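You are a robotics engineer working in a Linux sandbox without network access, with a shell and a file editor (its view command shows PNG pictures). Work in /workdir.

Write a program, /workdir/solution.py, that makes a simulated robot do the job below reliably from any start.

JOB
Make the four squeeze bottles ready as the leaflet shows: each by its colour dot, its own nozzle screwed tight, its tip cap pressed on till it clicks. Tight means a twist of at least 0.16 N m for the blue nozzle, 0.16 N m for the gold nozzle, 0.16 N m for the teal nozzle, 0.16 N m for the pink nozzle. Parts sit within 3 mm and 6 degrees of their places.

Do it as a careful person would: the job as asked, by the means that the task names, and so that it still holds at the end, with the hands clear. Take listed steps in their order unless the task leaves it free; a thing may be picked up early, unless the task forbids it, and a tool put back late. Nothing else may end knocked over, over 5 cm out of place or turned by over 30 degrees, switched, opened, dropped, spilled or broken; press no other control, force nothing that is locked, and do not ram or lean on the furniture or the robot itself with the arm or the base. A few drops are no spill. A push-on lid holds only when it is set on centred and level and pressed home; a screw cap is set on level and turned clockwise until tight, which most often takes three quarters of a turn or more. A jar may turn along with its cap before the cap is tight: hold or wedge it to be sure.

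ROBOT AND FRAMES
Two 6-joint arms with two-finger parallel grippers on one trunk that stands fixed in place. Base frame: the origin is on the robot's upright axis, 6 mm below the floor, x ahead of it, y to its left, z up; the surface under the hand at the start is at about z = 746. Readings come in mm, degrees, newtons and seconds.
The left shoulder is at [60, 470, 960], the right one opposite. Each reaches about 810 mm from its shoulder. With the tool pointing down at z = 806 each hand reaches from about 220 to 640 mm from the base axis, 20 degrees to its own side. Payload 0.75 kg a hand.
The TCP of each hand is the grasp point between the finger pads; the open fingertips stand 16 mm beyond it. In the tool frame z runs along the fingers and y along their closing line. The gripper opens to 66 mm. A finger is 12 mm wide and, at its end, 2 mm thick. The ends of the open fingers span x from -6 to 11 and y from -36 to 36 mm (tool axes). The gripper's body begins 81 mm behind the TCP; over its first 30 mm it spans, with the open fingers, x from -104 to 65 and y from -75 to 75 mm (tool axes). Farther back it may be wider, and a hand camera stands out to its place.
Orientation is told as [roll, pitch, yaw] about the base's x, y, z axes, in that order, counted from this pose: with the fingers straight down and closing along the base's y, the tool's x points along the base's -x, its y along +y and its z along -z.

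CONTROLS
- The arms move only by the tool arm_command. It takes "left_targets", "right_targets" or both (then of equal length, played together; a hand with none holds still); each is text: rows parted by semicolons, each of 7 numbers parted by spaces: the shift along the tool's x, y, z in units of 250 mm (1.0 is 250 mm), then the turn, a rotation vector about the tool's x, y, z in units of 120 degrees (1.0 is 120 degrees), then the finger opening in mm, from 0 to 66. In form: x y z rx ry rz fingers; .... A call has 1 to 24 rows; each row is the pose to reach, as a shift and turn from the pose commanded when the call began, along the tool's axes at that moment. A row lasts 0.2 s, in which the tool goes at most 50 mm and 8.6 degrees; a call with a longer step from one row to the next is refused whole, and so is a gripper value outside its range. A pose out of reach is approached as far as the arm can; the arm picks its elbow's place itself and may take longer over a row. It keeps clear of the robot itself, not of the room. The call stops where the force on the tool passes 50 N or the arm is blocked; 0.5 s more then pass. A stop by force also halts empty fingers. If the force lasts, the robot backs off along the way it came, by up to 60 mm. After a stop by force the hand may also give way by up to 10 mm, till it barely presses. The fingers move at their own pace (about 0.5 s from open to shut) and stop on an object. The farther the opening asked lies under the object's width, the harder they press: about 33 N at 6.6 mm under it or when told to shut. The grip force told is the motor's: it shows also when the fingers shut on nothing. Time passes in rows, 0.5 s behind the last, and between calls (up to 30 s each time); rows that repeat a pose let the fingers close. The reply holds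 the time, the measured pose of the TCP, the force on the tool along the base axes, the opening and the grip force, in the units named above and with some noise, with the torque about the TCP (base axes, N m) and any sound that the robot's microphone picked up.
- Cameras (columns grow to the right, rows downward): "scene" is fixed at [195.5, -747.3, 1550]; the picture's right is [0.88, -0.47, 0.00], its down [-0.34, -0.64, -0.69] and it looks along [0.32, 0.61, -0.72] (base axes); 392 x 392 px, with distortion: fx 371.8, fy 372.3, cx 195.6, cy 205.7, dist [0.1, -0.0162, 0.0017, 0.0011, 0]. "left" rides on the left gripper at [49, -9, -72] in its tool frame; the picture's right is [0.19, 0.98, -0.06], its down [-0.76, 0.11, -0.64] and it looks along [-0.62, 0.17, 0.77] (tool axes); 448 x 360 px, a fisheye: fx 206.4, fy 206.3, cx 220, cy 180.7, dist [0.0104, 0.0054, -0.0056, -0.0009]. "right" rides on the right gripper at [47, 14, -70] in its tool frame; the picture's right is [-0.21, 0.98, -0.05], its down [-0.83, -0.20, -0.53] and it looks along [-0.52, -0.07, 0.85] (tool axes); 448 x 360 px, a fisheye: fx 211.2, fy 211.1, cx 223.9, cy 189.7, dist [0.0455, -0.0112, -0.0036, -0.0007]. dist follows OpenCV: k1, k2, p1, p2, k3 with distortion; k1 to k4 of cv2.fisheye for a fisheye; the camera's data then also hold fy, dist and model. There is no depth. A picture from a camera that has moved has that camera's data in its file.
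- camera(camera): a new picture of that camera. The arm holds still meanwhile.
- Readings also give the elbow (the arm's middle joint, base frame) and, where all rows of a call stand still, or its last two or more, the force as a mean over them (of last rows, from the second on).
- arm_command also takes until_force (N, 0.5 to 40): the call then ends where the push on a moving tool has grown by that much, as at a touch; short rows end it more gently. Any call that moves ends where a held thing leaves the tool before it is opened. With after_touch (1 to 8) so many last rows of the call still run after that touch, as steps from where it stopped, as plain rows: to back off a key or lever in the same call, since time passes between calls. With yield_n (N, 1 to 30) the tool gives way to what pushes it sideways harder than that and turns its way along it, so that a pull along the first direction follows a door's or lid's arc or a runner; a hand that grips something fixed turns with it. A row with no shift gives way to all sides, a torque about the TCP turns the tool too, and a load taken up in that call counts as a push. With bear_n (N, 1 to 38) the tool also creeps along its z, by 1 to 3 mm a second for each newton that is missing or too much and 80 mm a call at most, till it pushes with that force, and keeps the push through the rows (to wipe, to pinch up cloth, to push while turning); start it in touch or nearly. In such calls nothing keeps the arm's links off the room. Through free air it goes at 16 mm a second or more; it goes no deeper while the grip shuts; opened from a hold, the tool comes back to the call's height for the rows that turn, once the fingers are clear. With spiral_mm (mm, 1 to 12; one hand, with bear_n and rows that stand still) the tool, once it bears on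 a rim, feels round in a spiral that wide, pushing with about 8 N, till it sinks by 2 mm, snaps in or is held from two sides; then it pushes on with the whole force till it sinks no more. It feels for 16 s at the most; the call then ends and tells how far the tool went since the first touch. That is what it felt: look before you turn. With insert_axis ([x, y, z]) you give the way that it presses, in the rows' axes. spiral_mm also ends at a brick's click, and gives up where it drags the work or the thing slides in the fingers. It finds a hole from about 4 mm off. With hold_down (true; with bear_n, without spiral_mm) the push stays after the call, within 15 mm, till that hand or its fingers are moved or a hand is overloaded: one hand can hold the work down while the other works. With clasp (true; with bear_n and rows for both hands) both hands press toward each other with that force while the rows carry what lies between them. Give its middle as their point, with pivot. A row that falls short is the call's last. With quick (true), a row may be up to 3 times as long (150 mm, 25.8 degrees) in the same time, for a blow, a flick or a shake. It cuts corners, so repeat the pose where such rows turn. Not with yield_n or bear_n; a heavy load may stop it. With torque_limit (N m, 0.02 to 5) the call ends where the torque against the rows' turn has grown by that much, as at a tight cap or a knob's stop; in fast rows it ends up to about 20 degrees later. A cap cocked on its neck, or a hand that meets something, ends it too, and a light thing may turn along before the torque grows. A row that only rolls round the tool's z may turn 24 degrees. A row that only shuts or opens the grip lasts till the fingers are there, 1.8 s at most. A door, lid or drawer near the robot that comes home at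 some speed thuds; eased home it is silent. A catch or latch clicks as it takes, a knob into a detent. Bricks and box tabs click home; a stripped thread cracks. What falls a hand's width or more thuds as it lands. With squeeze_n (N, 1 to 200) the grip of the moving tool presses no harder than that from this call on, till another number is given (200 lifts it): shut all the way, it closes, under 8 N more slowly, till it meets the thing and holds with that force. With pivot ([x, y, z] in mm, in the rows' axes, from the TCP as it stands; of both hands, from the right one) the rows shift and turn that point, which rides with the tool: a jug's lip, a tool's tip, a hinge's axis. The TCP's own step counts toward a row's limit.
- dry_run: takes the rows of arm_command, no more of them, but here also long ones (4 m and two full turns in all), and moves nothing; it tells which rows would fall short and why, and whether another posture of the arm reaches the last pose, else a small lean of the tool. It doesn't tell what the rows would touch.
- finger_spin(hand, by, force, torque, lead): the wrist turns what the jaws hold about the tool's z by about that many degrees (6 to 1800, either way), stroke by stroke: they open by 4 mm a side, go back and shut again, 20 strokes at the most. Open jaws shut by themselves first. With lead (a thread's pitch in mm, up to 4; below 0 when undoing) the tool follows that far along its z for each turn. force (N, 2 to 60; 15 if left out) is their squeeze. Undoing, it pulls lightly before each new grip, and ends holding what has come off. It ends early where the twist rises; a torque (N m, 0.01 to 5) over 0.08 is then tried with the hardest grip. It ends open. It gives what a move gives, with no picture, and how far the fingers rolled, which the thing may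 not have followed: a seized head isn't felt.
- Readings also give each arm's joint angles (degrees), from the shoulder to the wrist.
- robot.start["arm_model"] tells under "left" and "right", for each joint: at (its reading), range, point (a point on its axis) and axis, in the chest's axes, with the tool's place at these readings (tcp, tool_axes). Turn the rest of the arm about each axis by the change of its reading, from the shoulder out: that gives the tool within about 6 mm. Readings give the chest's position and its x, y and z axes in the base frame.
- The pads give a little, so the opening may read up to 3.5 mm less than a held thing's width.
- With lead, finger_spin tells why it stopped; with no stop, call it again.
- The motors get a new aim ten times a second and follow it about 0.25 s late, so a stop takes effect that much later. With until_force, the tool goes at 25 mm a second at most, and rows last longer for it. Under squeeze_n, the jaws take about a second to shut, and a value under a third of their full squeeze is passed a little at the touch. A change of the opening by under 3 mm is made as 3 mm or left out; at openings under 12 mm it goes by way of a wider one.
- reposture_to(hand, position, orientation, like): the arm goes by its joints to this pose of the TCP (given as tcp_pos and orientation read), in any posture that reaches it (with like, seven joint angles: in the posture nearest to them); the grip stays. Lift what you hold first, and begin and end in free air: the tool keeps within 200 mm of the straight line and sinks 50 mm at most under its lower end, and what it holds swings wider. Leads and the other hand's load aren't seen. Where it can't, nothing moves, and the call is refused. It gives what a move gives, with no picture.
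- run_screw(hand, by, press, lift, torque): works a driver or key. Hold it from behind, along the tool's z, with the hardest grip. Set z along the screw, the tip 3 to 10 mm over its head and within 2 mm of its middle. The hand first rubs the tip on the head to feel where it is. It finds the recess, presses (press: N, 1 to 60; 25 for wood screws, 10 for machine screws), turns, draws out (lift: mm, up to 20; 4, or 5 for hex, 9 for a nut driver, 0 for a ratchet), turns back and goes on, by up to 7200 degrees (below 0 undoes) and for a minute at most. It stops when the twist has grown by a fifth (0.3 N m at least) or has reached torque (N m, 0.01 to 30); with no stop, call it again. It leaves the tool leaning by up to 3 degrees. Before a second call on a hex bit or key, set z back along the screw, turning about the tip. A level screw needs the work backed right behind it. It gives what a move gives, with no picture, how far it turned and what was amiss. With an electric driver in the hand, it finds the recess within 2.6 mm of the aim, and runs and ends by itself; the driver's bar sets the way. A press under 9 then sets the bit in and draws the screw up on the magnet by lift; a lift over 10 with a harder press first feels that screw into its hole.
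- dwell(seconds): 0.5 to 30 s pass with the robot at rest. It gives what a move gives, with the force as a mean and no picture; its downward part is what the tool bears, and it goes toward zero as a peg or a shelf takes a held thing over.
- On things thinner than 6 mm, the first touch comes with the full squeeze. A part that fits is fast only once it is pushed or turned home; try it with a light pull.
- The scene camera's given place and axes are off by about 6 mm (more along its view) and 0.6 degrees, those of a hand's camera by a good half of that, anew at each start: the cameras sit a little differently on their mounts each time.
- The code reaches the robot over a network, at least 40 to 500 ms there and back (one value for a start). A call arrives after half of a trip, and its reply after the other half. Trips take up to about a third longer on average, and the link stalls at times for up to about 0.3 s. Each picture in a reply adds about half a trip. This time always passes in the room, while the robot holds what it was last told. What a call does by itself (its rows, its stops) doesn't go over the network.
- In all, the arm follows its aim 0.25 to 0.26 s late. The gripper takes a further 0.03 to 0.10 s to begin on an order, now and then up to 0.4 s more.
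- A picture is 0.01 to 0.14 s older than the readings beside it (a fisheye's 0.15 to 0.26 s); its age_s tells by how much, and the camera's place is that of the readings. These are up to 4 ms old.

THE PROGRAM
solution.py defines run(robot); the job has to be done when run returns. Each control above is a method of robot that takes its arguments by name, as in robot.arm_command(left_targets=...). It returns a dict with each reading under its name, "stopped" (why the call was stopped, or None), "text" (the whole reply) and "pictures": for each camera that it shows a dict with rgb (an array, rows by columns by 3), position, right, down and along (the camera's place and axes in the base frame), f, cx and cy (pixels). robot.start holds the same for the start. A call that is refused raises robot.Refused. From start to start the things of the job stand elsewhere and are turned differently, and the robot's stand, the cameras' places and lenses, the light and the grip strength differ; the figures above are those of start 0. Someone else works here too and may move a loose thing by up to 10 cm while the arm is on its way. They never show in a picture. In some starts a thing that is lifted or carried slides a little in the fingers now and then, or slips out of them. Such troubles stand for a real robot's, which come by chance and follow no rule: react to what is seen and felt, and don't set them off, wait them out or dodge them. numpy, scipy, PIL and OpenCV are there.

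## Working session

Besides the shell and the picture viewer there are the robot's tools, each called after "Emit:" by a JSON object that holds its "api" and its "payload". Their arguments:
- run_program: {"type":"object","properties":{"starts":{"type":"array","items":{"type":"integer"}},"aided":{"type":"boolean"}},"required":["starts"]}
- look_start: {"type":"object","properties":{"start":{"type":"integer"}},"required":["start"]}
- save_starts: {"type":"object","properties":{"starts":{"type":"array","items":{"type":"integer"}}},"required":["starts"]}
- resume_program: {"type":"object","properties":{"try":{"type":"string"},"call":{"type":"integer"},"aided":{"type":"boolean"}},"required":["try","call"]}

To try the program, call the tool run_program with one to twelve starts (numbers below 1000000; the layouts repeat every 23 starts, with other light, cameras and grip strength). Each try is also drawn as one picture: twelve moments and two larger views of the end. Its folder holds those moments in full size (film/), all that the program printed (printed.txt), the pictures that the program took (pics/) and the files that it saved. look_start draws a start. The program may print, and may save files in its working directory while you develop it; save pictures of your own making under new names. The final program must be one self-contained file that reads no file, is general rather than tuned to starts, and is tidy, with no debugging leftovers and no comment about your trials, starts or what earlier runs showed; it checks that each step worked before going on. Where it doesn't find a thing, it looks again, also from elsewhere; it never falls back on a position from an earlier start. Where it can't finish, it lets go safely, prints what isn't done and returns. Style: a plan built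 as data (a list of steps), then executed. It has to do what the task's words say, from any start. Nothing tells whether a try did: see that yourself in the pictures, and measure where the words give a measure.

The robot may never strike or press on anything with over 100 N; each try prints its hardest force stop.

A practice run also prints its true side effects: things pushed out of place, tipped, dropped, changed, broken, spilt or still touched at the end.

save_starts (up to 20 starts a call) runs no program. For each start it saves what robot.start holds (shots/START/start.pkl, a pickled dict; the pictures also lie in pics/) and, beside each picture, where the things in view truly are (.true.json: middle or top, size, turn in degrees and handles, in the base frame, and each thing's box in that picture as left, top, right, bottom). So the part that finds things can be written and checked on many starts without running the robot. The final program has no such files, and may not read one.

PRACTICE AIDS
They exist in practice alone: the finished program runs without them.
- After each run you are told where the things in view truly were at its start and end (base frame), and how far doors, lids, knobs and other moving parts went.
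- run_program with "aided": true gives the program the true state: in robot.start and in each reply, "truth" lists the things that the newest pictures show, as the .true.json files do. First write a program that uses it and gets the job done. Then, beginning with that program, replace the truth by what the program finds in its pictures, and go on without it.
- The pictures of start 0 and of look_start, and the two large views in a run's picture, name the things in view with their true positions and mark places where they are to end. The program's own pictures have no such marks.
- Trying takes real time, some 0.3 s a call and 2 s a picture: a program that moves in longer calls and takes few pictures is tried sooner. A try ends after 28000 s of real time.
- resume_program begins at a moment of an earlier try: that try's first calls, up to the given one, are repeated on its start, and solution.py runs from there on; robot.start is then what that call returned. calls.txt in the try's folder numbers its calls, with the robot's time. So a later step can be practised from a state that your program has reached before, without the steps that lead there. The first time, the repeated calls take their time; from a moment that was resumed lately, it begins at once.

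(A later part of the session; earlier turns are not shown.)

Emit:
{"api": "run_program", "payload": {"starts": [0,1,2,3,5,6,10,11,13,15,20,22], "aided": true}}

```text
start 0: the program ran to its end; ended at 3082 s after 2240 calls; force stops 0; side effects: none; picture: runs/044_start0/film.png
truly, at the start (base frame, mm): squeeze bottle holder middle [580.0, -228.0, 766.0], turned -12.0 degrees; blue squeeze bottle middle [564.0, 260.0, 804.0], turned 74.0 degrees; gold squeeze bottle middle [620.0, 38.0, 804.0], turned 157.0 degrees; teal squeeze bottle middle [687.0, 218.0, 804.0], turned 171.0 degrees; pink squeeze bottle middle [559.0, 185.0, 804.0], turned 171.0 degrees; blue nozzle middle [591.0, -555.0, 777.0], turned 87.0 degrees; gold nozzle middle [623.0, -378.0, 770.0], turned -58.0 degrees; teal nozzle middle [656.0, -433.0, 770.0], turned -44.0 degrees; pink nozzle middle [539.0, -484.0, 770.0], turned -27.0 degrees; blue tip cap middle [392.0, -399.0, 753.0], turned -50.0 degrees; gold tip cap middle [444.0, -524.0, 762.0], turned 54.0 degrees; teal tip cap middle [514.0, -337.0, 762.0], turned -99.0 degrees; pink tip cap middle [308.0, -428.0, 753.0], turned -25.0 degrees; nozzle board middle [559.0, -473.0, 751.0], turned -105.0 degrees; bottle board middle [631.0, 148.0, 751.0], turned -117.0 degrees
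truly, at the end (base frame, mm): squeeze bottle holder middle [582.0, -227.0, 766.0], turned -12.0 degrees; blue squeeze bottle middle [488.0, -199.0, 807.0], turned -104.0 degrees; gold squeeze bottle middle [552.0, -213.0, 807.0], turned -13.0 degrees; pink squeeze bottle middle [680.0, -240.0, 807.0], turned -13.0 degrees; teal nozzle middle [616.0, -226.0, 864.0], turned 141.0 degrees; pink nozzle middle [680.0, -240.0, 864.0], turned 155.0 degrees; gold tip cap middle [552.0, -213.0, 883.0], turned -97.0 degrees; teal tip cap middle [616.0, -226.0, 883.0], turned -114.0 degrees; pink tip cap middle [680.0, -240.0, 883.0], turned -142.0 degrees; nozzle board middle [559.0, -474.0, 751.0], turned -105.0 degrees
All four bottles are ready.
[2240 2247s] cpu 88

start 1: the program did not end by itself; ended at 396 s after 279 calls; force stops 0; side effects: sq bottle pink is still touched; picture: runs/044_start1/film.png
truly, at the start (base frame, mm): squeeze bottle holder middle [510.0, 148.0, 764.0], turned -45.0 degrees; blue squeeze bottle middle [342.0, 368.0, 800.0], turned 28.0 degrees; gold squeeze bottle middle [380.0, 545.0, 800.0], turned 100.0 degrees; teal squeeze bottle middle [547.0, 465.0, 800.0], turned 165.0 degrees; pink squeeze bottle middle [553.0, 555.0, 800.0], turned 147.0 degrees; blue nozzle middle [710.0, -226.0, 768.0], turned -102.0 degrees; gold nozzle middle [608.0, -155.0, 768.0], turned 27.0 degrees; teal nozzle middle [635.0, -50.0, 768.0], turned 6.0 degrees; pink nozzle middle [655.0, -132.0, 768.0], turned -108.0 degrees; blue tip cap middle [495.0, -213.0, 760.0], turned 149.0 degrees; gold tip cap middle [448.0, -141.0, 760.0], turned -3.0 degrees; teal tip cap middle [421.0, -76.0, 760.0], turned -120.0 degrees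; pink tip cap middle [443.0, -262.0, 760.0], turned 62.0 degrees; nozzle board middle [565.0, -159.0, 749.0], turned -82.0 degrees; bottle board middle [493.0, 451.0, 749.0], turned -94.0 degrees
truly, at the end (base frame, mm): squeeze bottle holder middle [510.0, 147.0, 764.0], turned -45.0 degrees; blue squeeze bottle middle [342.0, 368.0, 800.0], turned 28.0 degrees; gold squeeze bottle middle [380.0, 545.0, 800.0], turned 100.0 degrees; teal squeeze bottle middle [547.0, 465.0, 800.0], turned 165.0 degrees; pink squeeze bottle middle [581.0, 88.0, 819.0], turned 45.0 degrees; blue nozzle middle [710.0, -226.0, 768.0], turned -102.0 degrees; gold nozzle middle [608.0, -155.0, 768.0], turned 27.0 degrees; teal nozzle middle [635.0, -50.0, 768.0], turned 6.0 degrees; pink nozzle middle [655.0, -132.0, 768.0], turned -108.0 degrees; blue tip cap middle [495.0, -213.0, 760.0], turned 149.0 degrees; gold tip cap middle [448.0, -141.0, 760.0], turned -3.0 degrees; teal tip cap middle [421.0, -76.0, 760.0], turned -120.0 degrees; pink tip cap middle [443.0, -262.0, 760.0], turned 62.0 degrees; bottle rack leaflet middle [815.0, 191.0, 880.0], turned -80.0 degrees; nozzle board middle [565.0, -159.0, 749.0], turned -82.0 degrees; bottle board middle [493.0, 451.0, 749.0], turned -94.0 degrees

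start 2: the program did not end by itself; ended at 435 s after 339 calls; force stops 0; side effects: none; picture: runs/044_start2/film.png
truly, at the start (base frame, mm): squeeze bottle holder middle [471.0, -66.0, 752.0], turned 88.0 degrees; blue squeeze bottle middle [416.0, 250.0, 789.0], turned 100.0 degrees; gold squeeze bottle middle [322.0, 274.0, 789.0], turned 86.0 degrees; teal squeeze bottle middle [394.0, 49.0, 752.0], turned 174.0 degrees; pink squeeze bottle middle [517.0, 144.0, 789.0], turned -53.0 degrees; blue nozzle middle [630.0, -478.0, 747.0], turned 62.0 degrees; gold nozzle middle [643.0, -283.0, 755.0], turned 153.0 degrees; teal nozzle middle [652.0, -339.0, 755.0], turned -167.0 degrees; pink nozzle middle [547.0, -326.0, 755.0], turned -63.0 degrees; blue tip cap middle [247.0, -252.0, 739.0], turned -57.0 degrees; gold tip cap middle [467.0, -427.0, 747.0], turned 62.0 degrees; teal tip cap middle [391.0, -251.0, 747.0], turned -50.0 degrees; pink tip cap middle [250.0, -328.0, 739.0], turned 138.0 degrees; bottle board middle [452.0, 241.0, 736.0], turned -89.0 degrees; nozzle board middle [530.0, -351.0, 736.0], turned -86.0 degrees
truly, at the end (base frame, mm): squeeze bottle holder middle [471.0, -66.0, 752.0], turned 88.0 degrees; blue squeeze bottle middle [416.0, 250.0, 789.0], turned 100.0 degrees; gold squeeze bottle middle [322.0, 274.0, 789.0], turned 86.0 degrees; teal squeeze bottle middle [394.0, 49.0, 752.0], turned 174.0 degrees; pink squeeze bottle middle [517.0, 144.0, 789.0], turned -53.0 degrees; blue nozzle middle [630.0, -478.0, 747.0], turned 62.0 degrees; gold nozzle middle [643.0, -283.0, 755.0], turned 153.0 degrees; teal nozzle middle [652.0, -339.0, 755.0], turned -167.0 degrees; pink nozzle middle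 [547.0, -326.0, 755.0], turned -63.0 degrees; blue tip cap middle [247.0, -252.0, 739.0], turned -57.0 degrees; gold tip cap middle [467.0, -427.0, 747.0], turned 62.0 degrees; teal tip cap middle [391.0, -251.0, 747.0], turned -50.0 degrees; pink tip cap middle [250.0, -328.0, 739.0], turned 138.0 degrees; bottle board middle [452.0, 241.0, 736.0], turned -89.0 degrees; nozzle board middle [530.0, -351.0, 736.0], turned -86.0 degrees; bottle rack leaflet middle [790.0, -80.0, 870.0], turned -89.0 degrees

start 3: the program ran to its end; ended at 3211 s after 2309 calls; force stops 0; side effects: none; picture: runs/044_start3/film.png
truly, at the start (base frame, mm): squeeze bottle holder middle [579.0, -78.0, 766.0], turned 54.0 degrees; blue squeeze bottle middle [662.0, 145.0, 803.0], turned 145.0 degrees; gold squeeze bottle middle [590.0, 325.0, 803.0], turned -117.0 degrees; teal squeeze bottle middle [428.0, 199.0, 803.0], turned 102.0 degrees; pink squeeze bottle middle [514.0, 183.0, 803.0], turned -111.0 degrees; blue nozzle middle [570.0, -472.0, 776.0], turned 134.0 degrees; gold nozzle middle [621.0, -242.0, 769.0], turned 10.0 degrees; teal nozzle middle [639.0, -310.0, 769.0], turned -142.0 degrees; pink nozzle middle [534.0, -304.0, 769.0], turned 47.0 degrees; blue tip cap middle [365.0, -363.0, 761.0], turned -72.0 degrees; gold tip cap middle [383.0, -416.0, 761.0], turned -148.0 degrees; teal tip cap middle [336.0, -221.0, 752.0], turned -30.0 degrees; pink tip cap middle [410.0, -376.0, 765.0], turned -54.0 degrees; nozzle board middle [503.0, -364.0, 750.0], turned -95.0 degrees; bottle board middle [576.0, 228.0, 750.0], turned -101.0 degrees
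truly, at the end (base frame, mm): squeeze bottle holder middle [582.0, -77.0, 766.0], turned 51.0 degrees; blue squeeze bottle middle [514.0, -148.0, 807.0], turned 49.0 degrees; gold squeeze bottle middle [555.0, -97.0, 807.0], turned 139.0 degrees; teal squeeze bottle middle [598.0, -46.0, 807.0], turned 50.0 degrees; pink squeeze bottle middle [639.0, 5.0, 807.0], turned -41.0 degrees; blue nozzle middle [514.0, -148.0, 864.0], turned -172.0 degrees; gold nozzle middle [555.0, -97.0, 864.0], turned -48.0 degrees; teal nozzle middle [598.0, -46.0, 864.0], turned -84.0 degrees; pink nozzle middle [639.0, 5.0, 864.0], turned -54.0 degrees; blue tip cap middle [514.0, -148.0, 884.0], turned -131.0 degrees; gold tip cap middle [555.0, -97.0, 884.0], turned 169.0 degrees; teal tip cap middle [598.0, -46.0, 884.0], turned -180.0 degrees; pink tip cap middle [639.0, 5.0, 884.0], turned 64.0 degrees; nozzle board middle [502.0, -364.0, 750.0], turned -95.0 degrees; bottle board middle [576.0, 228.0, 750.0], turned -101.0 degrees
All four bottles are ready.
[2309 2319s] cpu 77

start 5: the program ran to its end; ended at 2526 s after 2003 calls; force stops 0; side effects: none; picture: runs/044_start5/film.png
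truly, at the start (base frame, mm): squeeze bottle holder middle [467.0, -100.0, 769.0], turned -93.0 degrees; blue squeeze bottle middle [509.0, 341.0, 807.0], turned -178.0 degrees; gold squeeze bottle middle [608.0, 135.0, 807.0], turned 152.0 degrees; teal squeeze bottle middle [407.0, 131.0, 797.0], turned -53.0 degrees; pink squeeze bottle middle [549.0, 200.0, 807.0], turned 22.0 degrees; blue nozzle middle [462.0, -557.0, 773.0], turned 78.0 degrees; gold nozzle middle [437.0, -435.0, 773.0], turned 49.0 degrees; teal nozzle middle [508.0, -457.0, 773.0], turned -179.0 degrees; pink nozzle middle [543.0, -369.0, 773.0], turned 131.0 degrees; blue tip cap middle [257.0, -300.0, 755.0], turned 39.0 degrees; gold tip cap middle [297.0, -454.0, 765.0], turned 66.0 degrees; teal tip cap middle [334.0, -327.0, 765.0], turned -98.0 degrees; pink tip cap middle [341.0, -457.0, 765.0], turned 34.0 degrees; nozzle board middle [428.0, -430.0, 754.0], turned -103.0 degrees; bottle board middle [576.0, 216.0, 754.0], turned -118.0 degrees
truly, at the end (base frame, mm): squeeze bottle holder middle [466.0, -100.0, 769.0], turned -94.0 degrees; blue squeeze bottle middle [481.0, -3.0, 809.0], turned -6.0 degrees; gold squeeze bottle middle [477.0, -68.0, 809.0], turned 85.0 degrees; teal squeeze bottle middle [472.0, -133.0, 809.0], turned -5.0 degrees; pink squeeze bottle middle [468.0, -198.0, 809.0], turned -5.0 degrees; blue nozzle middle [481.0, -3.0, 866.0], turned -172.0 degrees; gold nozzle middle [477.0, -68.0, 866.0], turned 175.0 degrees; teal nozzle middle [472.0, -133.0, 866.0], turned 174.0 degrees; pink nozzle middle [468.0, -198.0, 866.0], turned -107.0 degrees; blue tip cap middle [481.0, -3.0, 885.0], turned -166.0 degrees; gold tip cap middle [477.0,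 -68.0, 885.0], turned 176.0 degrees; teal tip cap middle [472.0, -133.0, 885.0], turned -168.0 degrees; pink tip cap middle [468.0, -198.0, 885.0], turned -112.0 degrees; nozzle board middle [428.0, -430.0, 754.0], turned -103.0 degrees; bottle board middle [576.0, 216.0, 754.0], turned -118.0 degrees
All four bottles are ready.
[2003 1881s] cpu 73

start 6: the program ran to its end; ended at 3366 s after 2546 calls; force stops 0; side effects: none; picture: runs/044_start6/film.png
truly, at the start (base frame, mm): squeeze bottle holder middle [517.0, 30.0, 752.0], turned -12.0 degrees; blue squeeze bottle middle [486.0, 241.0, 789.0], turned -40.0 degrees; gold squeeze bottle middle [456.0, 361.0, 789.0], turned -173.0 degrees; teal squeeze bottle middle [579.0, 353.0, 789.0], turned -155.0 degrees; pink squeeze bottle middle [555.0, 223.0, 789.0], turned 38.0 degrees; blue nozzle middle [511.0, -377.0, 756.0], turned -98.0 degrees; gold nozzle middle [642.0, -188.0, 743.0], turned 156.0 degrees; teal nozzle middle [626.0, -359.0, 756.0], turned 122.0 degrees; pink nozzle middle [605.0, -429.0, 756.0], turned -148.0 degrees; blue tip cap middle [401.0, -292.0, 739.0], turned 52.0 degrees; gold tip cap middle [363.0, -351.0, 739.0], turned -77.0 degrees; teal tip cap middle [443.0, -197.0, 739.0], turned -44.0 degrees; pink tip cap middle [415.0, -400.0, 739.0], turned -33.0 degrees; bottle board middle [557.0, 268.0, 737.0], turned -85.0 degrees; nozzle board middle [611.0, -356.0, 737.0], turned -109.0 degrees
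truly, at the end (base frame, mm): squeeze bottle holder middle [518.0, 30.0, 752.0], turned -12.0 degrees; blue squeeze bottle middle [427.0, 57.0, 791.0], turned -15.0 degrees; gold squeeze bottle middle [488.0, 44.0, 791.0], turned 77.0 degrees; teal squeeze bottle middle [551.0, 31.0, 791.0], turned -103.0 degrees; pink squeeze bottle middle [612.0, 18.0, 791.0], turned 165.0 degrees; blue nozzle middle [427.0, 57.0, 846.0], turned -152.0 degrees; gold nozzle middle [488.0, 44.0, 846.0], turned -22.0 degrees; teal nozzle middle [551.0, 31.0, 846.0], turned -150.0 degrees; pink nozzle middle [612.0, 18.0, 846.0], turned -179.0 degrees; blue tip cap middle [427.0, 57.0, 864.0], turned -171.0 degrees; gold tip cap middle [488.0, 44.0, 864.0], turned -139.0 degrees; teal tip cap middle [551.0, 31.0, 864.0], turned -129.0 degrees; pink tip cap middle [415.0, -400.0, 739.0], turned -33.0 degrees; bottle rack leaflet middle [825.0, -7.0, 871.0], turned -90.0 degrees; nozzle board middle [611.0, -356.0, 737.0], turned -109.0 degrees; bottle board middle [557.0, 268.0, 737.0], turned -85.0 degrees
Setback: there is no way to handle the pink tip cap
Setback: there is no way to handle the pink tip cap
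Setback: there is no way to handle the pink tip cap
Setback: the gold tip cap has moved
Setback: there is no way to handle the pink tip cap
Setback: there is no way to handle the pink tip cap
Setback: there is no way to handle the pink tip cap
Setback: there is no way to handle the pink tip cap
[2546 2498s] cpu 167

start 10: the program ran to its end; ended at 2565 s after 2091 calls; force stops 0; side effects: none; picture: runs/044_start10/film.png
truly, at the start (base frame, mm): squeeze bottle holder middle [510.0, 122.0, 752.0], turned 15.0 degrees; blue squeeze bottle middle [454.0, 318.0, 788.0], turned -72.0 degrees; gold squeeze bottle middle [657.0, 418.0, 788.0], turned 75.0 degrees; teal squeeze bottle middle [372.0, 452.0, 788.0], turned 135.0 degrees; pink squeeze bottle middle [577.0, 522.0, 788.0], turned 65.0 degrees; blue nozzle middle [674.0, -263.0, 752.0], turned 80.0 degrees; gold nozzle middle [628.0, -149.0, 755.0], turned -158.0 degrees; teal nozzle middle [680.0, -209.0, 755.0], turned -58.0 degrees; pink nozzle middle [599.0, -216.0, 752.0], turned 136.0 degrees; blue tip cap middle [479.0, -192.0, 747.0], turned -131.0 degrees; gold tip cap middle [488.0, -351.0, 748.0], turned 92.0 degrees; teal tip cap middle [415.0, -145.0, 747.0], turned 97.0 degrees; pink tip cap middle [506.0, -256.0, 748.0], turned -145.0 degrees; nozzle board middle [565.0, -209.0, 737.0], turned -74.0 degrees
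truly, at the end (base frame, mm): squeeze bottle holder middle [512.0, 119.0, 752.0], turned 7.0 degrees; blue squeeze bottle middle [418.0, 114.0, 791.0], turned 6.0 degrees; gold squeeze bottle middle [480.0, 123.0, 791.0], turned 96.0 degrees; teal squeeze bottle middle [543.0, 131.0, 791.0], turned -83.0 degrees; pink squeeze bottle middle [605.0, 138.0, 791.0], turned -84.0 degrees; blue nozzle middle [418.0, 114.0, 845.0], turned 0.0 degrees; gold nozzle middle [480.0, 123.0, 845.0], turned -50.0 degrees; teal nozzle middle [543.0, 131.0, 845.0], turned -72.0 degrees; pink nozzle middle [605.0, 138.0, 845.0], turned -140.0 degrees; blue tip cap middle [418.0, 114.0, 864.0], turned -115.0 degrees; gold tip cap middle [480.0, 123.0, 864.0], turned -117.0 degrees; teal tip cap middle [543.0, 131.0, 864.0], turned -132.0 degrees; pink tip cap middle [605.0, 138.0, 864.0], turned -34.0 degrees; bottle board middle [523.0, 387.0, 737.0], turned -71.0 degrees
All four bottles are ready.
[2091 1920s] cpu 97

start 11: the program ran to its end; ended at 3374 s after 2114 calls; force stops 0; side effects: none; picture: runs/044_start11/film.png
truly, at the start (base frame, mm): squeeze bottle holder middle [494.0, 27.0, 767.0], turned -177.0 degrees; blue squeeze bottle middle [553.0, 433.0, 804.0], turned -33.0 degrees; gold squeeze bottle middle [525.0, 236.0, 804.0], turned -84.0 degrees; teal squeeze bottle middle [376.0, 244.0, 804.0], turned -150.0 degrees; pink squeeze bottle middle [387.0, 340.0, 804.0], turned -86.0 degrees; blue nozzle middle [746.0, -382.0, 759.0], turned 21.0 degrees; gold nozzle middle [587.0, -152.0, 771.0], turned -150.0 degrees; teal nozzle middle [639.0, -283.0, 771.0], turned -79.0 degrees; pink nozzle middle [533.0, -241.0, 771.0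], turned -153.0 degrees; blue tip cap middle [463.0, -225.0, 764.0], turned 120.0 degrees; gold tip cap middle [440.0, -387.0, 754.0], turned 103.0 degrees; teal tip cap middle [421.0, -207.0, 763.0], turned 103.0 degrees; pink tip cap middle [466.0, -309.0, 764.0], turned -130.0 degrees; nozzle board middle [557.0, -242.0, 753.0], turned -67.0 degrees; bottle board middle [474.0, 344.0, 753.0], turned -92.0 degrees
truly, at the end (base frame, mm): squeeze bottle holder middle [494.0, 27.0, 767.0], turned -177.0 degrees; blue squeeze bottle middle [590.0, 24.0, 807.0], turned -89.0 degrees; gold squeeze bottle middle [526.0, 21.0, 807.0], turned 1.0 degrees; teal squeeze bottle middle [463.0, 17.0, 807.0], turned -178.0 degrees; pink squeeze bottle middle [400.0, 14.0, 807.0], turned -178.0 degrees; blue nozzle middle [590.0, 24.0, 862.0], turned 153.0 degrees; gold nozzle middle [526.0, 21.0, 862.0], turned 7.0 degrees; teal nozzle middle [463.0, 17.0, 862.0], turned 24.0 degrees; pink nozzle middle [400.0, 14.0, 862.0], turned -66.0 degrees; blue tip cap middle [590.0, 24.0, 880.0], turned -108.0 degrees; teal tip cap middle [463.0, 17.0, 880.0], turned -121.0 degrees; pink tip cap middle [400.0, 14.0, 880.0], turned -160.0 degrees; bottle board middle [474.0, 344.0, 753.0], turned -92.0 degrees; nozzle board middle [557.0, -244.0, 753.0], turned -66.0 degrees
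All four bottles are ready.
[2114 2364s] cpu 75

start 13: the program ran to its end; ended at 3033 s after 2301 calls; force stops 0; side effects: none; picture: runs/044_start13/film.png
truly, at the start (base frame, mm): squeeze bottle holder middle [521.0, -8.0, 756.0], turned -26.0 degrees; blue squeeze bottle middle [597.0, 197.0, 792.0], turned 145.0 degrees; gold squeeze bottle middle [390.0, 392.0, 792.0], turned -122.0 degrees; teal squeeze bottle middle [414.0, 173.0, 792.0], turned -24.0 degrees; pink squeeze bottle middle [523.0, 294.0, 792.0], turned -49.0 degrees; blue nozzle middle [668.0, -382.0, 760.0], turned -75.0 degrees; gold nozzle middle [531.0, -311.0, 760.0], turned 60.0 degrees; teal nozzle middle [624.0, -443.0, 760.0], turned 42.0 degrees; pink nozzle middle [669.0, -239.0, 760.0], turned 151.0 degrees; blue tip cap middle [480.0, -368.0, 752.0], turned -176.0 degrees; gold tip cap middle [423.0, -388.0, 752.0], turned 140.0 degrees; teal tip cap middle [360.0, -247.0, 744.0], turned 16.0 degrees; pink tip cap middle [433.0, -448.0, 752.0], turned 153.0 degrees; nozzle board middle [563.0, -332.0, 742.0], turned -91.0 degrees; bottle board middle [487.0, 286.0, 742.0], turned -95.0 degrees
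truly, at the end (base frame, mm): squeeze bottle holder middle [523.0, -8.0, 756.0], turned -30.0 degrees; blue squeeze bottle middle [446.0, 45.0, 795.0], turned 150.0 degrees; gold squeeze bottle middle [500.0, 14.0, 795.0], turned 150.0 degrees; teal squeeze bottle middle [554.0, -17.0, 795.0], turned 59.0 degrees; pink squeeze bottle middle [607.0, -47.0, 795.0], turned 58.0 degrees; blue nozzle middle [446.0, 45.0, 848.0], turned 74.0 degrees; gold nozzle middle [500.0, 14.0, 848.0], turned 108.0 degrees; teal nozzle middle [554.0, -17.0, 848.0], turned 110.0 degrees; pink nozzle middle [607.0, -47.0, 848.0], turned 108.0 degrees; blue tip cap middle [446.0, 45.0, 866.0], turned -79.0 degrees; gold tip cap middle [500.0, 14.0, 866.0], turned -88.0 degrees; teal tip cap middle [554.0, -17.0, 866.0], turned -167.0 degrees; pink tip cap middle [607.0, -47.0, 866.0], turned -158.0 degrees; bottle board middle [487.0, 286.0, 742.0], turned -95.0 degrees; nozzle board middle [563.0, -332.0, 742.0], turned -91.0 degrees
All four bottles are ready.
[2301 2344s] cpu 74

start 15: the program ran to its end; ended at 2584 s after 2179 calls; force stops 0; side effects: none; picture: runs/044_start15/film.png
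truly, at the start (base frame, mm): squeeze bottle holder middle [535.0, -112.0, 768.0], turned 164.0 degrees; blue squeeze bottle middle [511.0, 181.0, 806.0], turned -143.0 degrees; gold squeeze bottle middle [670.0, 253.0, 806.0], turned 5.0 degrees; teal squeeze bottle middle [560.0, 297.0, 806.0], turned -45.0 degrees; pink squeeze bottle middle [521.0, 100.0, 806.0], turned 2.0 degrees; blue nozzle middle [595.0, -486.0, 773.0], turned 166.0 degrees; gold nozzle middle [589.0, -347.0, 773.0], turned 73.0 degrees; teal nozzle middle [575.0, -543.0, 773.0], turned 33.0 degrees; pink nozzle middle [499.0, -385.0, 773.0], turned 28.0 degrees; blue tip cap middle [360.0, -365.0, 755.0], turned -29.0 degrees; gold tip cap middle [212.0, -382.0, 755.0], turned 90.0 degrees; teal tip cap middle [410.0, -357.0, 765.0], turned 43.0 degrees; pink tip cap middle [274.0, -328.0, 755.0], turned -83.0 degrees; bottle board middle [592.0, 174.0, 753.0], turned -137.0 degrees; nozzle board middle [499.0, -456.0, 753.0], turned -102.0 degrees
truly, at the end (base frame, mm): squeeze bottle holder middle [537.0, -111.0, 768.0], turned 165.0 degrees; blue squeeze bottle middle [629.0, -143.0, 809.0], turned 73.0 degrees; gold squeeze bottle middle [566.0, -127.0, 809.0], turned -107.0 degrees; teal squeeze bottle middle [504.0, -110.0, 809.0], turned -16.0 degrees; pink squeeze bottle middle [441.0, -93.0, 809.0], turned -16.0 degrees; blue nozzle middle [629.0, -143.0, 865.0], turned -60.0 degrees; gold nozzle middle [566.0, -127.0, 865.0], turned -60.0 degrees; teal nozzle middle [504.0, -110.0, 865.0], turned 23.0 degrees; pink nozzle middle [441.0, -93.0, 865.0], turned -109.0 degrees; blue tip cap middle [629.0, -143.0, 884.0], turned -109.0 degrees; gold tip cap middle [566.0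, -127.0, 884.0], turned -179.0 degrees; teal tip cap middle [504.0, -110.0, 884.0], turned -168.0 degrees; pink tip cap middle [441.0, -93.0, 884.0], turned -168.0 degrees; nozzle board middle [498.0, -456.0, 753.0], turned -102.0 degrees
All four bottles are ready.
[2179 1954s] cpu 87

start 20: the program ran to its end; ended at 3053 s after 2466 calls; force stops 0; side effects: none; picture: runs/044_start20/film.png
truly, at the start (base frame, mm): squeeze bottle holder middle [525.0, 68.0, 764.0], turned 169.0 degrees; blue squeeze bottle middle [464.0, 352.0, 801.0], turned -113.0 degrees; gold squeeze bottle middle [405.0, 231.0, 801.0], turned -69.0 degrees; teal squeeze bottle middle [570.0, 286.0, 801.0], turned 110.0 degrees; pink squeeze bottle middle [547.0, 399.0, 801.0], turned -14.0 degrees; blue nozzle middle [673.0, -390.0, 768.0], turned -102.0 degrees; gold nozzle middle [602.0, -158.0, 768.0], turned -55.0 degrees; teal nozzle middle [680.0, -215.0, 768.0], turned 32.0 degrees; pink nozzle middle [508.0, -242.0, 768.0], turned 145.0 degrees; blue tip cap middle [431.0, -243.0, 760.0], turned 172.0 degrees; gold tip cap middle [454.0, -371.0, 760.0], turned 143.0 degrees; teal tip cap middle [321.0, -205.0, 750.0], turned -99.0 degrees; pink tip cap middle [403.0, -358.0, 760.0], turned 122.0 degrees; nozzle board middle [522.0, -287.0, 749.0], turned -78.0 degrees
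truly, at the end (base frame, mm): squeeze bottle holder middle [526.0, 68.0, 764.0], turned 169.0 degrees; blue squeeze bottle middle [619.0, 43.0, 803.0], turned -102.0 degrees; gold squeeze bottle middle [556.0, 55.0, 803.0], turned -102.0 degrees; teal squeeze bottle middle [493.0, 66.0, 803.0], turned 78.0 degrees; pink squeeze bottle middle [429.0, 78.0, 803.0], turned -12.0 degrees; blue nozzle middle [619.0, 43.0, 859.0], turned 149.0 degrees; gold nozzle middle [556.0, 55.0, 859.0], turned 157.0 degrees; teal nozzle middle [493.0, 66.0, 859.0], turned 96.0 degrees; pink nozzle middle [429.0, 78.0, 859.0], turned 130.0 degrees; blue tip cap middle [619.0, 43.0, 880.0], turned -117.0 degrees; gold tip cap middle [556.0, 55.0, 878.0], turned -129.0 degrees; teal tip cap middle [493.0, 66.0, 878.0], turned -150.0 degrees; pink tip cap middle [429.0, 78.0, 878.0], turned -78.0 degrees; bottle rack leaflet middle [801.0, 10.0, 885.0], turned -90.0 degrees; bottle board middle [532.0, 328.0, 749.0], turned -97.0 degrees; nozzle board middle [522.0, -287.0, 749.0], turned -78.0 degrees
Setback: the blue pocket is not where it was
Setback: the blue pocket is not where it was
Setback: the blue pocket is not where it was
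Setback: the blue pocket is not where it was
Setback: the blue pocket is not where it was
Setback: the blue pocket is not where it was
Setback: the blue pocket is not where it was
Setback: the blue pocket is not where it was
[2466 2277s] cpu 88

start 22: the program ran to its end; ended at 2884 s after 2113 calls; force stops 0; side effects: none; picture: runs/044_start22/film.png
truly, at the start (base frame, mm): squeeze bottle holder middle [498.0, 121.0, 768.0], turned 111.0 degrees; blue squeeze bottle middle [350.0, 532.0, 805.0], turned 57.0 degrees; gold squeeze bottle middle [275.0, 506.0, 805.0], turned 70.0 degrees; teal squeeze bottle middle [327.0, 341.0, 805.0], turned 131.0 degrees; pink squeeze bottle middle [386.0, 486.0, 805.0], turned -29.0 degrees; blue nozzle middle [521.0, -190.0, 772.0], turned 87.0 degrees; gold nozzle middle [668.0, -166.0, 772.0], turned -3.0 degrees; teal nozzle middle [698.0, -105.0, 763.0], turned 173.0 degrees; pink nozzle middle [578.0, -98.0, 772.0], turned -40.0 degrees; blue tip cap middle [423.0, -98.0, 764.0], turned 177.0 degrees; gold tip cap middle [460.0, -312.0, 764.0], turned -170.0 degrees; teal tip cap middle [440.0, -185.0, 764.0], turned 16.0 degrees; pink tip cap middle [431.0, -208.0, 764.0], turned 151.0 degrees; nozzle board middle [555.0, -162.0, 753.0], turned -78.0 degrees
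truly, at the end (base frame, mm): squeeze bottle holder middle [498.0, 117.0, 768.0], turned 103.0 degrees; blue squeeze bottle middle [513.0, 23.0, 807.0], turned -168.0 degrees; gold squeeze bottle middle [498.0, 85.0, 807.0], turned 102.0 degrees; teal squeeze bottle middle [484.0, 146.0, 807.0], turned 102.0 degrees; pink squeeze bottle middle [469.0, 208.0, 807.0], turned 103.0 degrees; blue nozzle middle [513.0, 23.0, 862.0], turned 25.0 degrees; gold nozzle middle [498.0, 85.0, 862.0], turned -46.0 degrees; teal nozzle middle [484.0, 146.0, 862.0], turned 169.0 degrees; pink nozzle middle [469.0, 208.0, 862.0], turned -90.0 degrees; blue tip cap middle [513.0, 23.0, 881.0], turned -105.0 degrees; gold tip cap middle [498.0, 85.0, 881.0], turned -165.0 degrees; teal tip cap middle [484.0, 146.0, 881.0], turned -142.0 degrees; pink tip cap middle [469.0, 208.0, 881.0], turned -55.0 degrees; bottle board middle [415.0, 460.0, 753.0], turned -64.0 degrees
All four bottles are ready.
[2113 2082s] cpu 109
```

```bash
cd /workdir && ls runs | tail -20 && wc -l src/*.py && ls runs/044_start1 runs/044_start2 && tail -5 runs/044_start1/calls.txt runs/044_start2/calls.txt
```

```text
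043_start14
043_start17
043_start18
043_start22
043_start4
043_start7
043_start8
043_start9
044_start0
044_start1
044_start10
044_start11
044_start13
044_start15
044_start2
044_start20
044_start22
044_start3
044_start5
044_start6
   126 src/p1_geometry.py
    74 src/p2_kinematics.py
   195 src/p3_views.py
   128 src/p4_holder.py
   324 src/p5_parts.py
   236 src/p6_arm.py
   275 src/p7_scene.py
   209 src/p8_looking.py
   155 src/p9_planning.py
   252 src/pa_work.py
    62 src/pb_plan.py
  2036 total
runs/044_start1:
calls.txt
film
film.png
pics
printed.txt
solution.py
state233.pkl

runs/044_start2:
calls.txt
film
film.png
pics
printed.txt
solution.py
state324.pkltail: option used in invalid context -- 5
```

```bash
cd /workdir && cat dev.sh build.sh exp/dev.py exp/hook.py exp/cfg.py
```

```text
#!/bin/bash
# dev.sh [maxfail] [maxtime] [run call [maxacts]]: build with tracing
cd /workdir; echo "MAXFAIL,MAXTIME,FROM,MAXACTS=${1:-8},${2:-2400},$( [ -n "$3" ] && echo "('$3',$4)" || echo None),${5:-999}" > exp/cfg.py; ./build.sh exp/dev.py exp/hook.py exp/cfg.py
#!/bin/bash
# build.sh [extra files appended after the program]
cd /workdir; cat src/p*.py "$@" > solution.py; python3 -m py_compile solution.py
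import pickle as _pk, time as _time, traceback as _tb, sys as _sys
np.set_printoptions(precision=2,suppress=True,linewidth=200)
class Logged:
    def __init__(s,r): s._r=r; s.start=r.start; s.Refused=r.Refused; s.state=dict(r.start); s.log=[('start',r.start)]; s.n=0; s.truth={t['name']:t for t in r.start.get('truth',[])}; s.moves=[]
    def __getattr__(s,k):
        if k.startswith('__'): raise AttributeError(k)
        f=getattr(s._r,k)
        def g(**kw):
            try: r=f(**kw)
            except s.Refused as e: print('[%d] REFUSED'%s.n,k,str(e)[:150]); raise
            s.n+=1; s.state.update(r); s.truth.update({t['name']:t for t in r.get('truth',[])})
            if k=='camera': s.log.append((_sys._getframe(2).f_code.co_name,dict(s.state,n=s.n)))
            else: s.moves.append((s.n,k,kw,dict({a:b for a,b in r.items() if a not in('truth','pictures')},tr={t['name']:(*t['centre'],t['tilt'],t['yaw']) for t in r.get('truth',[])})))
            return r
        return g
    def save(s): _pk.dump(s.log,open('log.pkl','wb')); _pk.dump(s.moves,open('moves.pkl','wb'))
def tname(p): return str(p).replace('bottle','squeeze bottle')
def gauge(robot,sc): return place(sc.holder.pose)-robot.truth['squeeze bottle holder']['centre']-[0,0,20*sc.holder.shape.scale]
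def terr(robot,sc,p,pose=None):
    pose=p.pose if pose is None else pose
    if pose is None: return 'NONE'
    t=robot.truth.get(tname(p))
    if t is None: return '?'
    return '%s l%.0f/%d'%(np.round(carry(pose,[[0,0,(p.foot+p.top)/2]])[0]-gauge(robot,sc)-t['centre']).astype(int),lean(pose),t['tilt'])
def dump_state(S):
    sc=S.scene; K=[a.kinematics for a in S.arms]
    return _pk.loads(_pk.dumps(dict(arms=[dict({k:v for k,v in vars(a).items() if k not in('robot','kinematics','load','reply')},errors=a.kinematics.errors,mount=a.kinematics.camera_mount,load=a.load and str(a.load)) for a in S.arms],
      holder=(sc.holder.pose,sc.holder.shape.scale,[(K.index(x[0]),)+x[1:] for x in sc.holder.sightings]),leaflet=sc.leaflet and (sc.leaflet.pose,sc.leaflet.half),relief=sc.relief.astype(np.uint8),flat=np.minimum(sc.flat,255).astype(np.uint8),
      parts={str(p):{k:v for k,v in vars(p).items() if k not in('shape','grasps','body','turning_grasps','pressing_grasps')} for p in sc.parts.values()},extra={k:v for k,v in vars(sc).items() if k in('dots','sides')})))
def load_state(S,d):
    sc=S.scene; K=[a.kinematics for a in S.arms]; sc.holder.pose=d['holder'][0]; sc.holder.shape=HolderShape(d['holder'][1]); sc.holder.sightings=[(K[x[0]],)+x[1:] for x in d['holder'][2]]
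    sc.leaflet=d['leaflet'] and Block(*d['leaflet']); sc.relief=d['relief']*1.; sc.flat=d['flat']*1.; sc.dots=('blue','gold','teal','pink'); vars(sc).update(d['extra'])
    sc.parts={(k,c):k(c,d['holder'][1]) for k in (Bottle,Nozzle,Cap) for c in COLOURS}; N={str(p):p for p in sc.parts.values()}
    for n,p in N.items(): vars(p).update(d['parts'][n])
    ys=[p.pose[1,3] for p in N.values() if p.pose is not None and p.pose[0,3]>350]
    if 'sides' not in d['extra']: sc.sides=np.array([min(-450,min(ys)-130),max(450,max(ys)+130)])
    for a,x in zip(S.arms,d['arms']):
        x=dict(x); a.kinematics.errors=x.pop('errors'); a.kinematics.camera_mount=x.pop('mount'); a.load=N.get(x.pop('load')); vars(a).update(x); a.aim=a.joints if a.aim is None else a.aim
def resumed(robot,cls,run,n):
    first=_pk.load(open(f'/workdir/runs/{run}/log.pkl','rb'))[0][1]; now=dict(first); now.update({k:v for k,v in robot.start.items() if k!='pictures'}); robot.start=now; robot.state=dict(now); robot.log=[('start',now)]; robot.n=n
    S=cls(robot); d=_pk.load(open(f'/workdir/runs/{run}/state{n}.pkl','rb')); load_state(S,d); robot.truth=dict(d['truth'],**robot.truth); _pk.dump(d,open(f'state{n}.pkl','wb')); return S
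def checkpoint(robot,S,folder='.'): _pk.dump(dict(dump_state(S),truth=robot.truth),open(f'{folder}/state{robot.n}.pkl','wb'))
_R=[None,None]; _T0=_time.time()
def _say(*a): print('[%d %ds]'%(_R[0].n,_time.time()-_T0),*a,flush=True)
def _short(x):
    if isinstance(x,Arm): return x.side[0].upper()
    if isinstance(x,Part): return str(x)
    if isinstance(x,Grasp): return 'pitch%d/w%d'%(round(wrap(np.degrees(np.arctan2(x.grip[0,2],x.grip[2,2]))-180)),x.width)
    if isinstance(x,np.ndarray) and x.shape==(4,4): return '%s t%d'%(place(x).round().astype(int),180-lean(x))
    if isinstance(x,(bool,np.bool_,float,int)): return '%.3g'%x
    if isinstance(x,tuple): return '('+' '.join(map(_short,x))+')'
    return ''
def _trace(cls,name,before=True,after=None):
    f=getattr(cls,name)
    def g(s,*a,**k):
        if before: _say(name,*map(_short,a))
        r=f(s,*a,**k)
        if after: _say('  ',name,'->',_short(r),after(s,*a))
        return r
    setattr(cls,name,g)
_fit=fit_shape
def fit_shape(shape,pose,views,*a,**k):
    f=_fit(shape,pose,views,*a,**k); who=_sys._getframe(1).f_code.co_name
    if who=='fit_holder' and _sys._getframe(3).f_code.co_name=='<genexpr>' and not f.sure: who=''
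    if who=='<genexpr>': who=_sys._getframe(2).f_code.co_name; who=who if who in('release','came_along') else ''
    if who in('release','came_along','check_grip','reach_over','fit_stack','review','fit_holder'): _say('     fit',who,'q%.2f/%d'%(f.quality,f.tried),gap(f.pose,pose).round(1)); _R[0].fits.append((_R[0].n,who,[(_px(shape,pose,v),_px(shape,f.pose,v),v.n) for v in views]))
    return f
def _px(shape,pose,v): return v.project(carry(pose,shape.outline(carry(inverse(pose),[place(v.pose)])[0])[0])).astype(np.float32)
_look=Arm.look
def _look2(s): v=_look(s); v.n=_R[0].n; _R[0].log[-1]=(_sys._getframe(1).f_code.co_name,_R[0].log[-1][1]); return v
Arm.look=_look2
def _te(s,p): return terr(_R[0],s.scene,p) if 'squeeze bottle holder' in _R[0].truth else (p.pose is not None and _short(p.pose))
for _n in('mount','tighten','pick_up','put_down','set_in_place','find','find_holder','recover'): _trace(Worker,_n)
_trace(Worker,'inspect',False,lambda s,p:_te(s,p)); _trace(Worker,'review',False,lambda s,a,p:(_te(s,p),p.fast,int(p.turned),p.seated and gap(p.pose,s.scene.seat(p))[:3].round(1)))
_trace(Worker,'check_grip',False,lambda s,a:(_te(s,a.load),place(a.grip).round(1)))
_trace(Worker,'close_on',False,lambda s,a,p,g,t,q:'w%.1f %s'%(a.opening-g.width,gap(a.pose,t).round(1)))
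_trace(Worker,'survey',False,lambda s:(s.scene.dots,[_te(s,p) for p in s.scene.parts.values()]))
_trace(Arm,'lower',False,lambda s,t,c:gap(s.pose,t).round(1)); _trace(Arm,'press',False,lambda s,*a:s.sounds)
_take=Arm.take_reply
def _take2(s,r):
    if r.get('heard'): _say('     HEARD',r['heard'],r[s.side+'_contact_force'])
    _take(s,r)
Arm.take_reply=_take2
_tw=Stroke.twist; _TW=[]
def _tw2(s,n): t=_tw(s,n); _TW.append('%d:%d%s'%(s.angle,100*t,'!'*(n>1))); return t
Stroke.twist=_tw2
def _twl(s,*a):
    t=_R[0].truth; o=' '.join(_TW)+' turned %d'%s.nozzle.turned; _TW.clear(); c=s.nozzle.colour
    if 'squeeze bottle holder' in t: o+=' true %d holder %s %.1f'%(t[c+' nozzle']['yaw']-t[c+' squeeze bottle']['yaw'],np.round(t['squeeze bottle holder']['centre'][:2],1),t['squeeze bottle holder']['yaw'])
    return o
_trace(Stroke,'turn',False,_twl); _trace(Stroke,'rehearse',False,lambda s:(_short(s.arm),_short(s.grasp),s.span,' '.join('%d'%(100*t) for a,t in s.idle)))
_attempt=attempt
def attempt(robot,action,*a):
    if _R[1].scene.parts: checkpoint(robot,_R[1])
    n=robot.n; ok=_attempt(robot,action,*a); robot.fails+=not ok
    robot.acts+=robot.n>n
    if robot.fails>=MAXFAIL or robot.acts>=MAXACTS or _time.time()-_T0>MAXTIME: raise SystemError('enough')
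    return ok
_run,_Worker=run,Worker
def run(robot):
    robot=Logged(robot); robot.fits=[]; robot.fails=robot.acts=0; _R[0]=robot; _init=Worker.__init__
    if FROM: W=resumed(robot,Worker,*FROM); Worker.survey=lambda s:None
    else: W=Worker(robot)
    _R[1]=W; Worker.__init__=lambda s,r:vars(s).update(vars(W))
    import io,contextlib; out=io.StringIO()
    try:
        with contextlib.redirect_stdout(out): _run(robot)
    except SystemError: pass
    except Exception as e: out.write(''.join('['+l+'\n' for l in _tb.format_exc().split('\n'))+'CRASH %r\n'%e)
    finally:
        open('trace.txt','w').write(out.getvalue()); robot.save(); _pk.dump(robot.fits,open('fits.pkl','wb'))
        print('\n'.join(l[:110] for l in out.getvalue().split('\n') if l and l[0]!='[')[-700:]); _say('cpu %d'%_time.process_time())
_ph=Worker.push_home; _SKIP=[1]
def _ph2(s,a,p,t):
    if isinstance(p,Cap) and a.load and _SKIP[0] and TESTCLICK: _SKIP[0]=0; p.fast=a.clicked; return
    _ph(s,a,p,t)
Worker.push_home=_ph2; TESTCLICK=True
_trace(Worker,'click')
MAXFAIL,MAXTIME,FROM,MAXACTS=8,7000,None,999
```

```bash
cd /workdir && for s in 1 2; do echo == $s; cat runs/044_start$s/printed.txt | head -30; tail -n 5 runs/044_start$s/calls.txt | cut -c1-250; ls -la runs/044_start$s; ls runs/044_start$s/pics | wc -l; done; ls -la runs/044_start0 | head -40; free -m; df -h . | tail -1
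```

```text
== 1
275 392.0 s reposture_to
276 393.1 s dwell
277 393.9 s reposture_to
278 395.0 s dwell
279 395.8 s reposture_to
total 2456
drwxr-xr-x  4 agent agent    4096 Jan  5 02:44 .
drwxr-xr-x 87 agent agent    4096 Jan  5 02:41 ..
-rw-r--r--  1 agent agent    5893 Jan  1  1970 calls.txt
drwxr-xr-x  2 agent agent    4096 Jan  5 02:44 film
-rw-r--r--  1 agent agent 1134122 Jan  1  1970 film.png
drwxr-xr-x  2 agent agent    4096 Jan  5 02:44 pics
-rw-r--r--  1 agent agent       0 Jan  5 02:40 printed.txt
-rw-r--r--  1 agent agent  112205 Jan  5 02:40 solution.py
-rw-r--r--  1 agent agent 1240802 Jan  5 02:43 state233.pkl
118
== 2
335 428.2 s camera
336 429.1 s reposture_to
337 433.6 s arm_command
338 434.7 s dwell
339 434.7 s camera
total 2472
drwxr-xr-x  4 agent agent    4096 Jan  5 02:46 .
drwxr-xr-x 87 agent agent    4096 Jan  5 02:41 ..
-rw-r--r--  1 agent agent    7168 Jan  1  1970 calls.txt
drwxr-xr-x  2 agent agent    4096 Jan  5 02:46 film
-rw-r--r--  1 agent agent 1150392 Jan  1  1970 film.png
drwxr-xr-x  2 agent agent    4096 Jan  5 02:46 pics
-rw-r--r--  1 agent agent       0 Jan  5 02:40 printed.txt
-rw-r--r--  1 agent agent  112205 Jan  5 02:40 solution.py
-rw-r--r--  1 agent agent 1237953 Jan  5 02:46 state324.pkl
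156
total 134328
drwxr-xr-x  4 agent agent      4096 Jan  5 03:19 .
drwxr-xr-x 87 agent agent      4096 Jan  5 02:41 ..
-rw-r--r--  1 agent agent     52845 Jan  1  1970 calls.txt
drwxr-xr-x  2 agent agent      4096 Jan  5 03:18 film
-rw-r--r--  1 agent agent   1110802 Jan  1  1970 film.png
-rw-r--r--  1 agent agent   1275556 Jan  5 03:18 fits.pkl
-rw-r--r--  1 agent agent 106705759 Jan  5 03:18 log.pkl
-rw-r--r--  1 agent agent   5842727 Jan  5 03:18 moves.pkl
drwxr-xr-x  2 agent agent     20480 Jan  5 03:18 pics
-rw-r--r--  1 agent agent        48 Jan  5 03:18 printed.txt
-rw-r--r--  1 agent agent    112205 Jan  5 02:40 solution.py
-rw-r--r--  1 agent agent   1239498 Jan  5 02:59 state1121.pkl
-rw-r--r--  1 agent agent   1239498 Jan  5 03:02 state1260.pkl
-rw-r--r--  1 agent agent   1239543 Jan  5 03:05 state1477.pkl
-rw-r--r--  1 agent agent   1239543 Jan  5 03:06 state1546.pkl
-rw-r--r--  1 agent agent   1239588 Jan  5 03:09 state1698.pkl
-rw-r--r--  1 agent agent   1239607 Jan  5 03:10 state1764.pkl
-rw-r--r--  1 agent agent   1239633 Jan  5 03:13 state1916.pkl
-rw-r--r--  1 agent agent   1239633 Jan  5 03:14 state1979.pkl
-rw-r--r--  1 agent agent   1239638 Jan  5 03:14 state2013.pkl
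-rw-r--r--  1 agent agent   1239638 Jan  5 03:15 state2081.pkl
-rw-r--r--  1 agent agent   1239638 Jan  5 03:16 state2157.pkl
-rw-r--r--  1 agent agent   1239657 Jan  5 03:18 state2232.pkl
-rw-r--r--  1 agent agent   1239085 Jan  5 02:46 state231.pkl
-rw-r--r--  1 agent agent   1239403 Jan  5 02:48 state356.pkl
-rw-r--r--  1 agent agent   1239403 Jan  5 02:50 state482.pkl
-rw-r--r--  1 agent agent   1239403 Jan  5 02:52 state618.pkl
-rw-r--r--  1 agent agent   1239422 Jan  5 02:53 state748.pkl
-rw-r--r--  1 agent agent   1239403 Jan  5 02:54 state815.pkl
-rw-r--r--  1 agent agent     51949 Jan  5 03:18 trace.txt
               total        used        free      shared  buff/cache   available
Mem:            3983         363        3046          13         817        3619
Swap:              0           0           0
/dev/vda        252G  9.5G   72G  12% /
```

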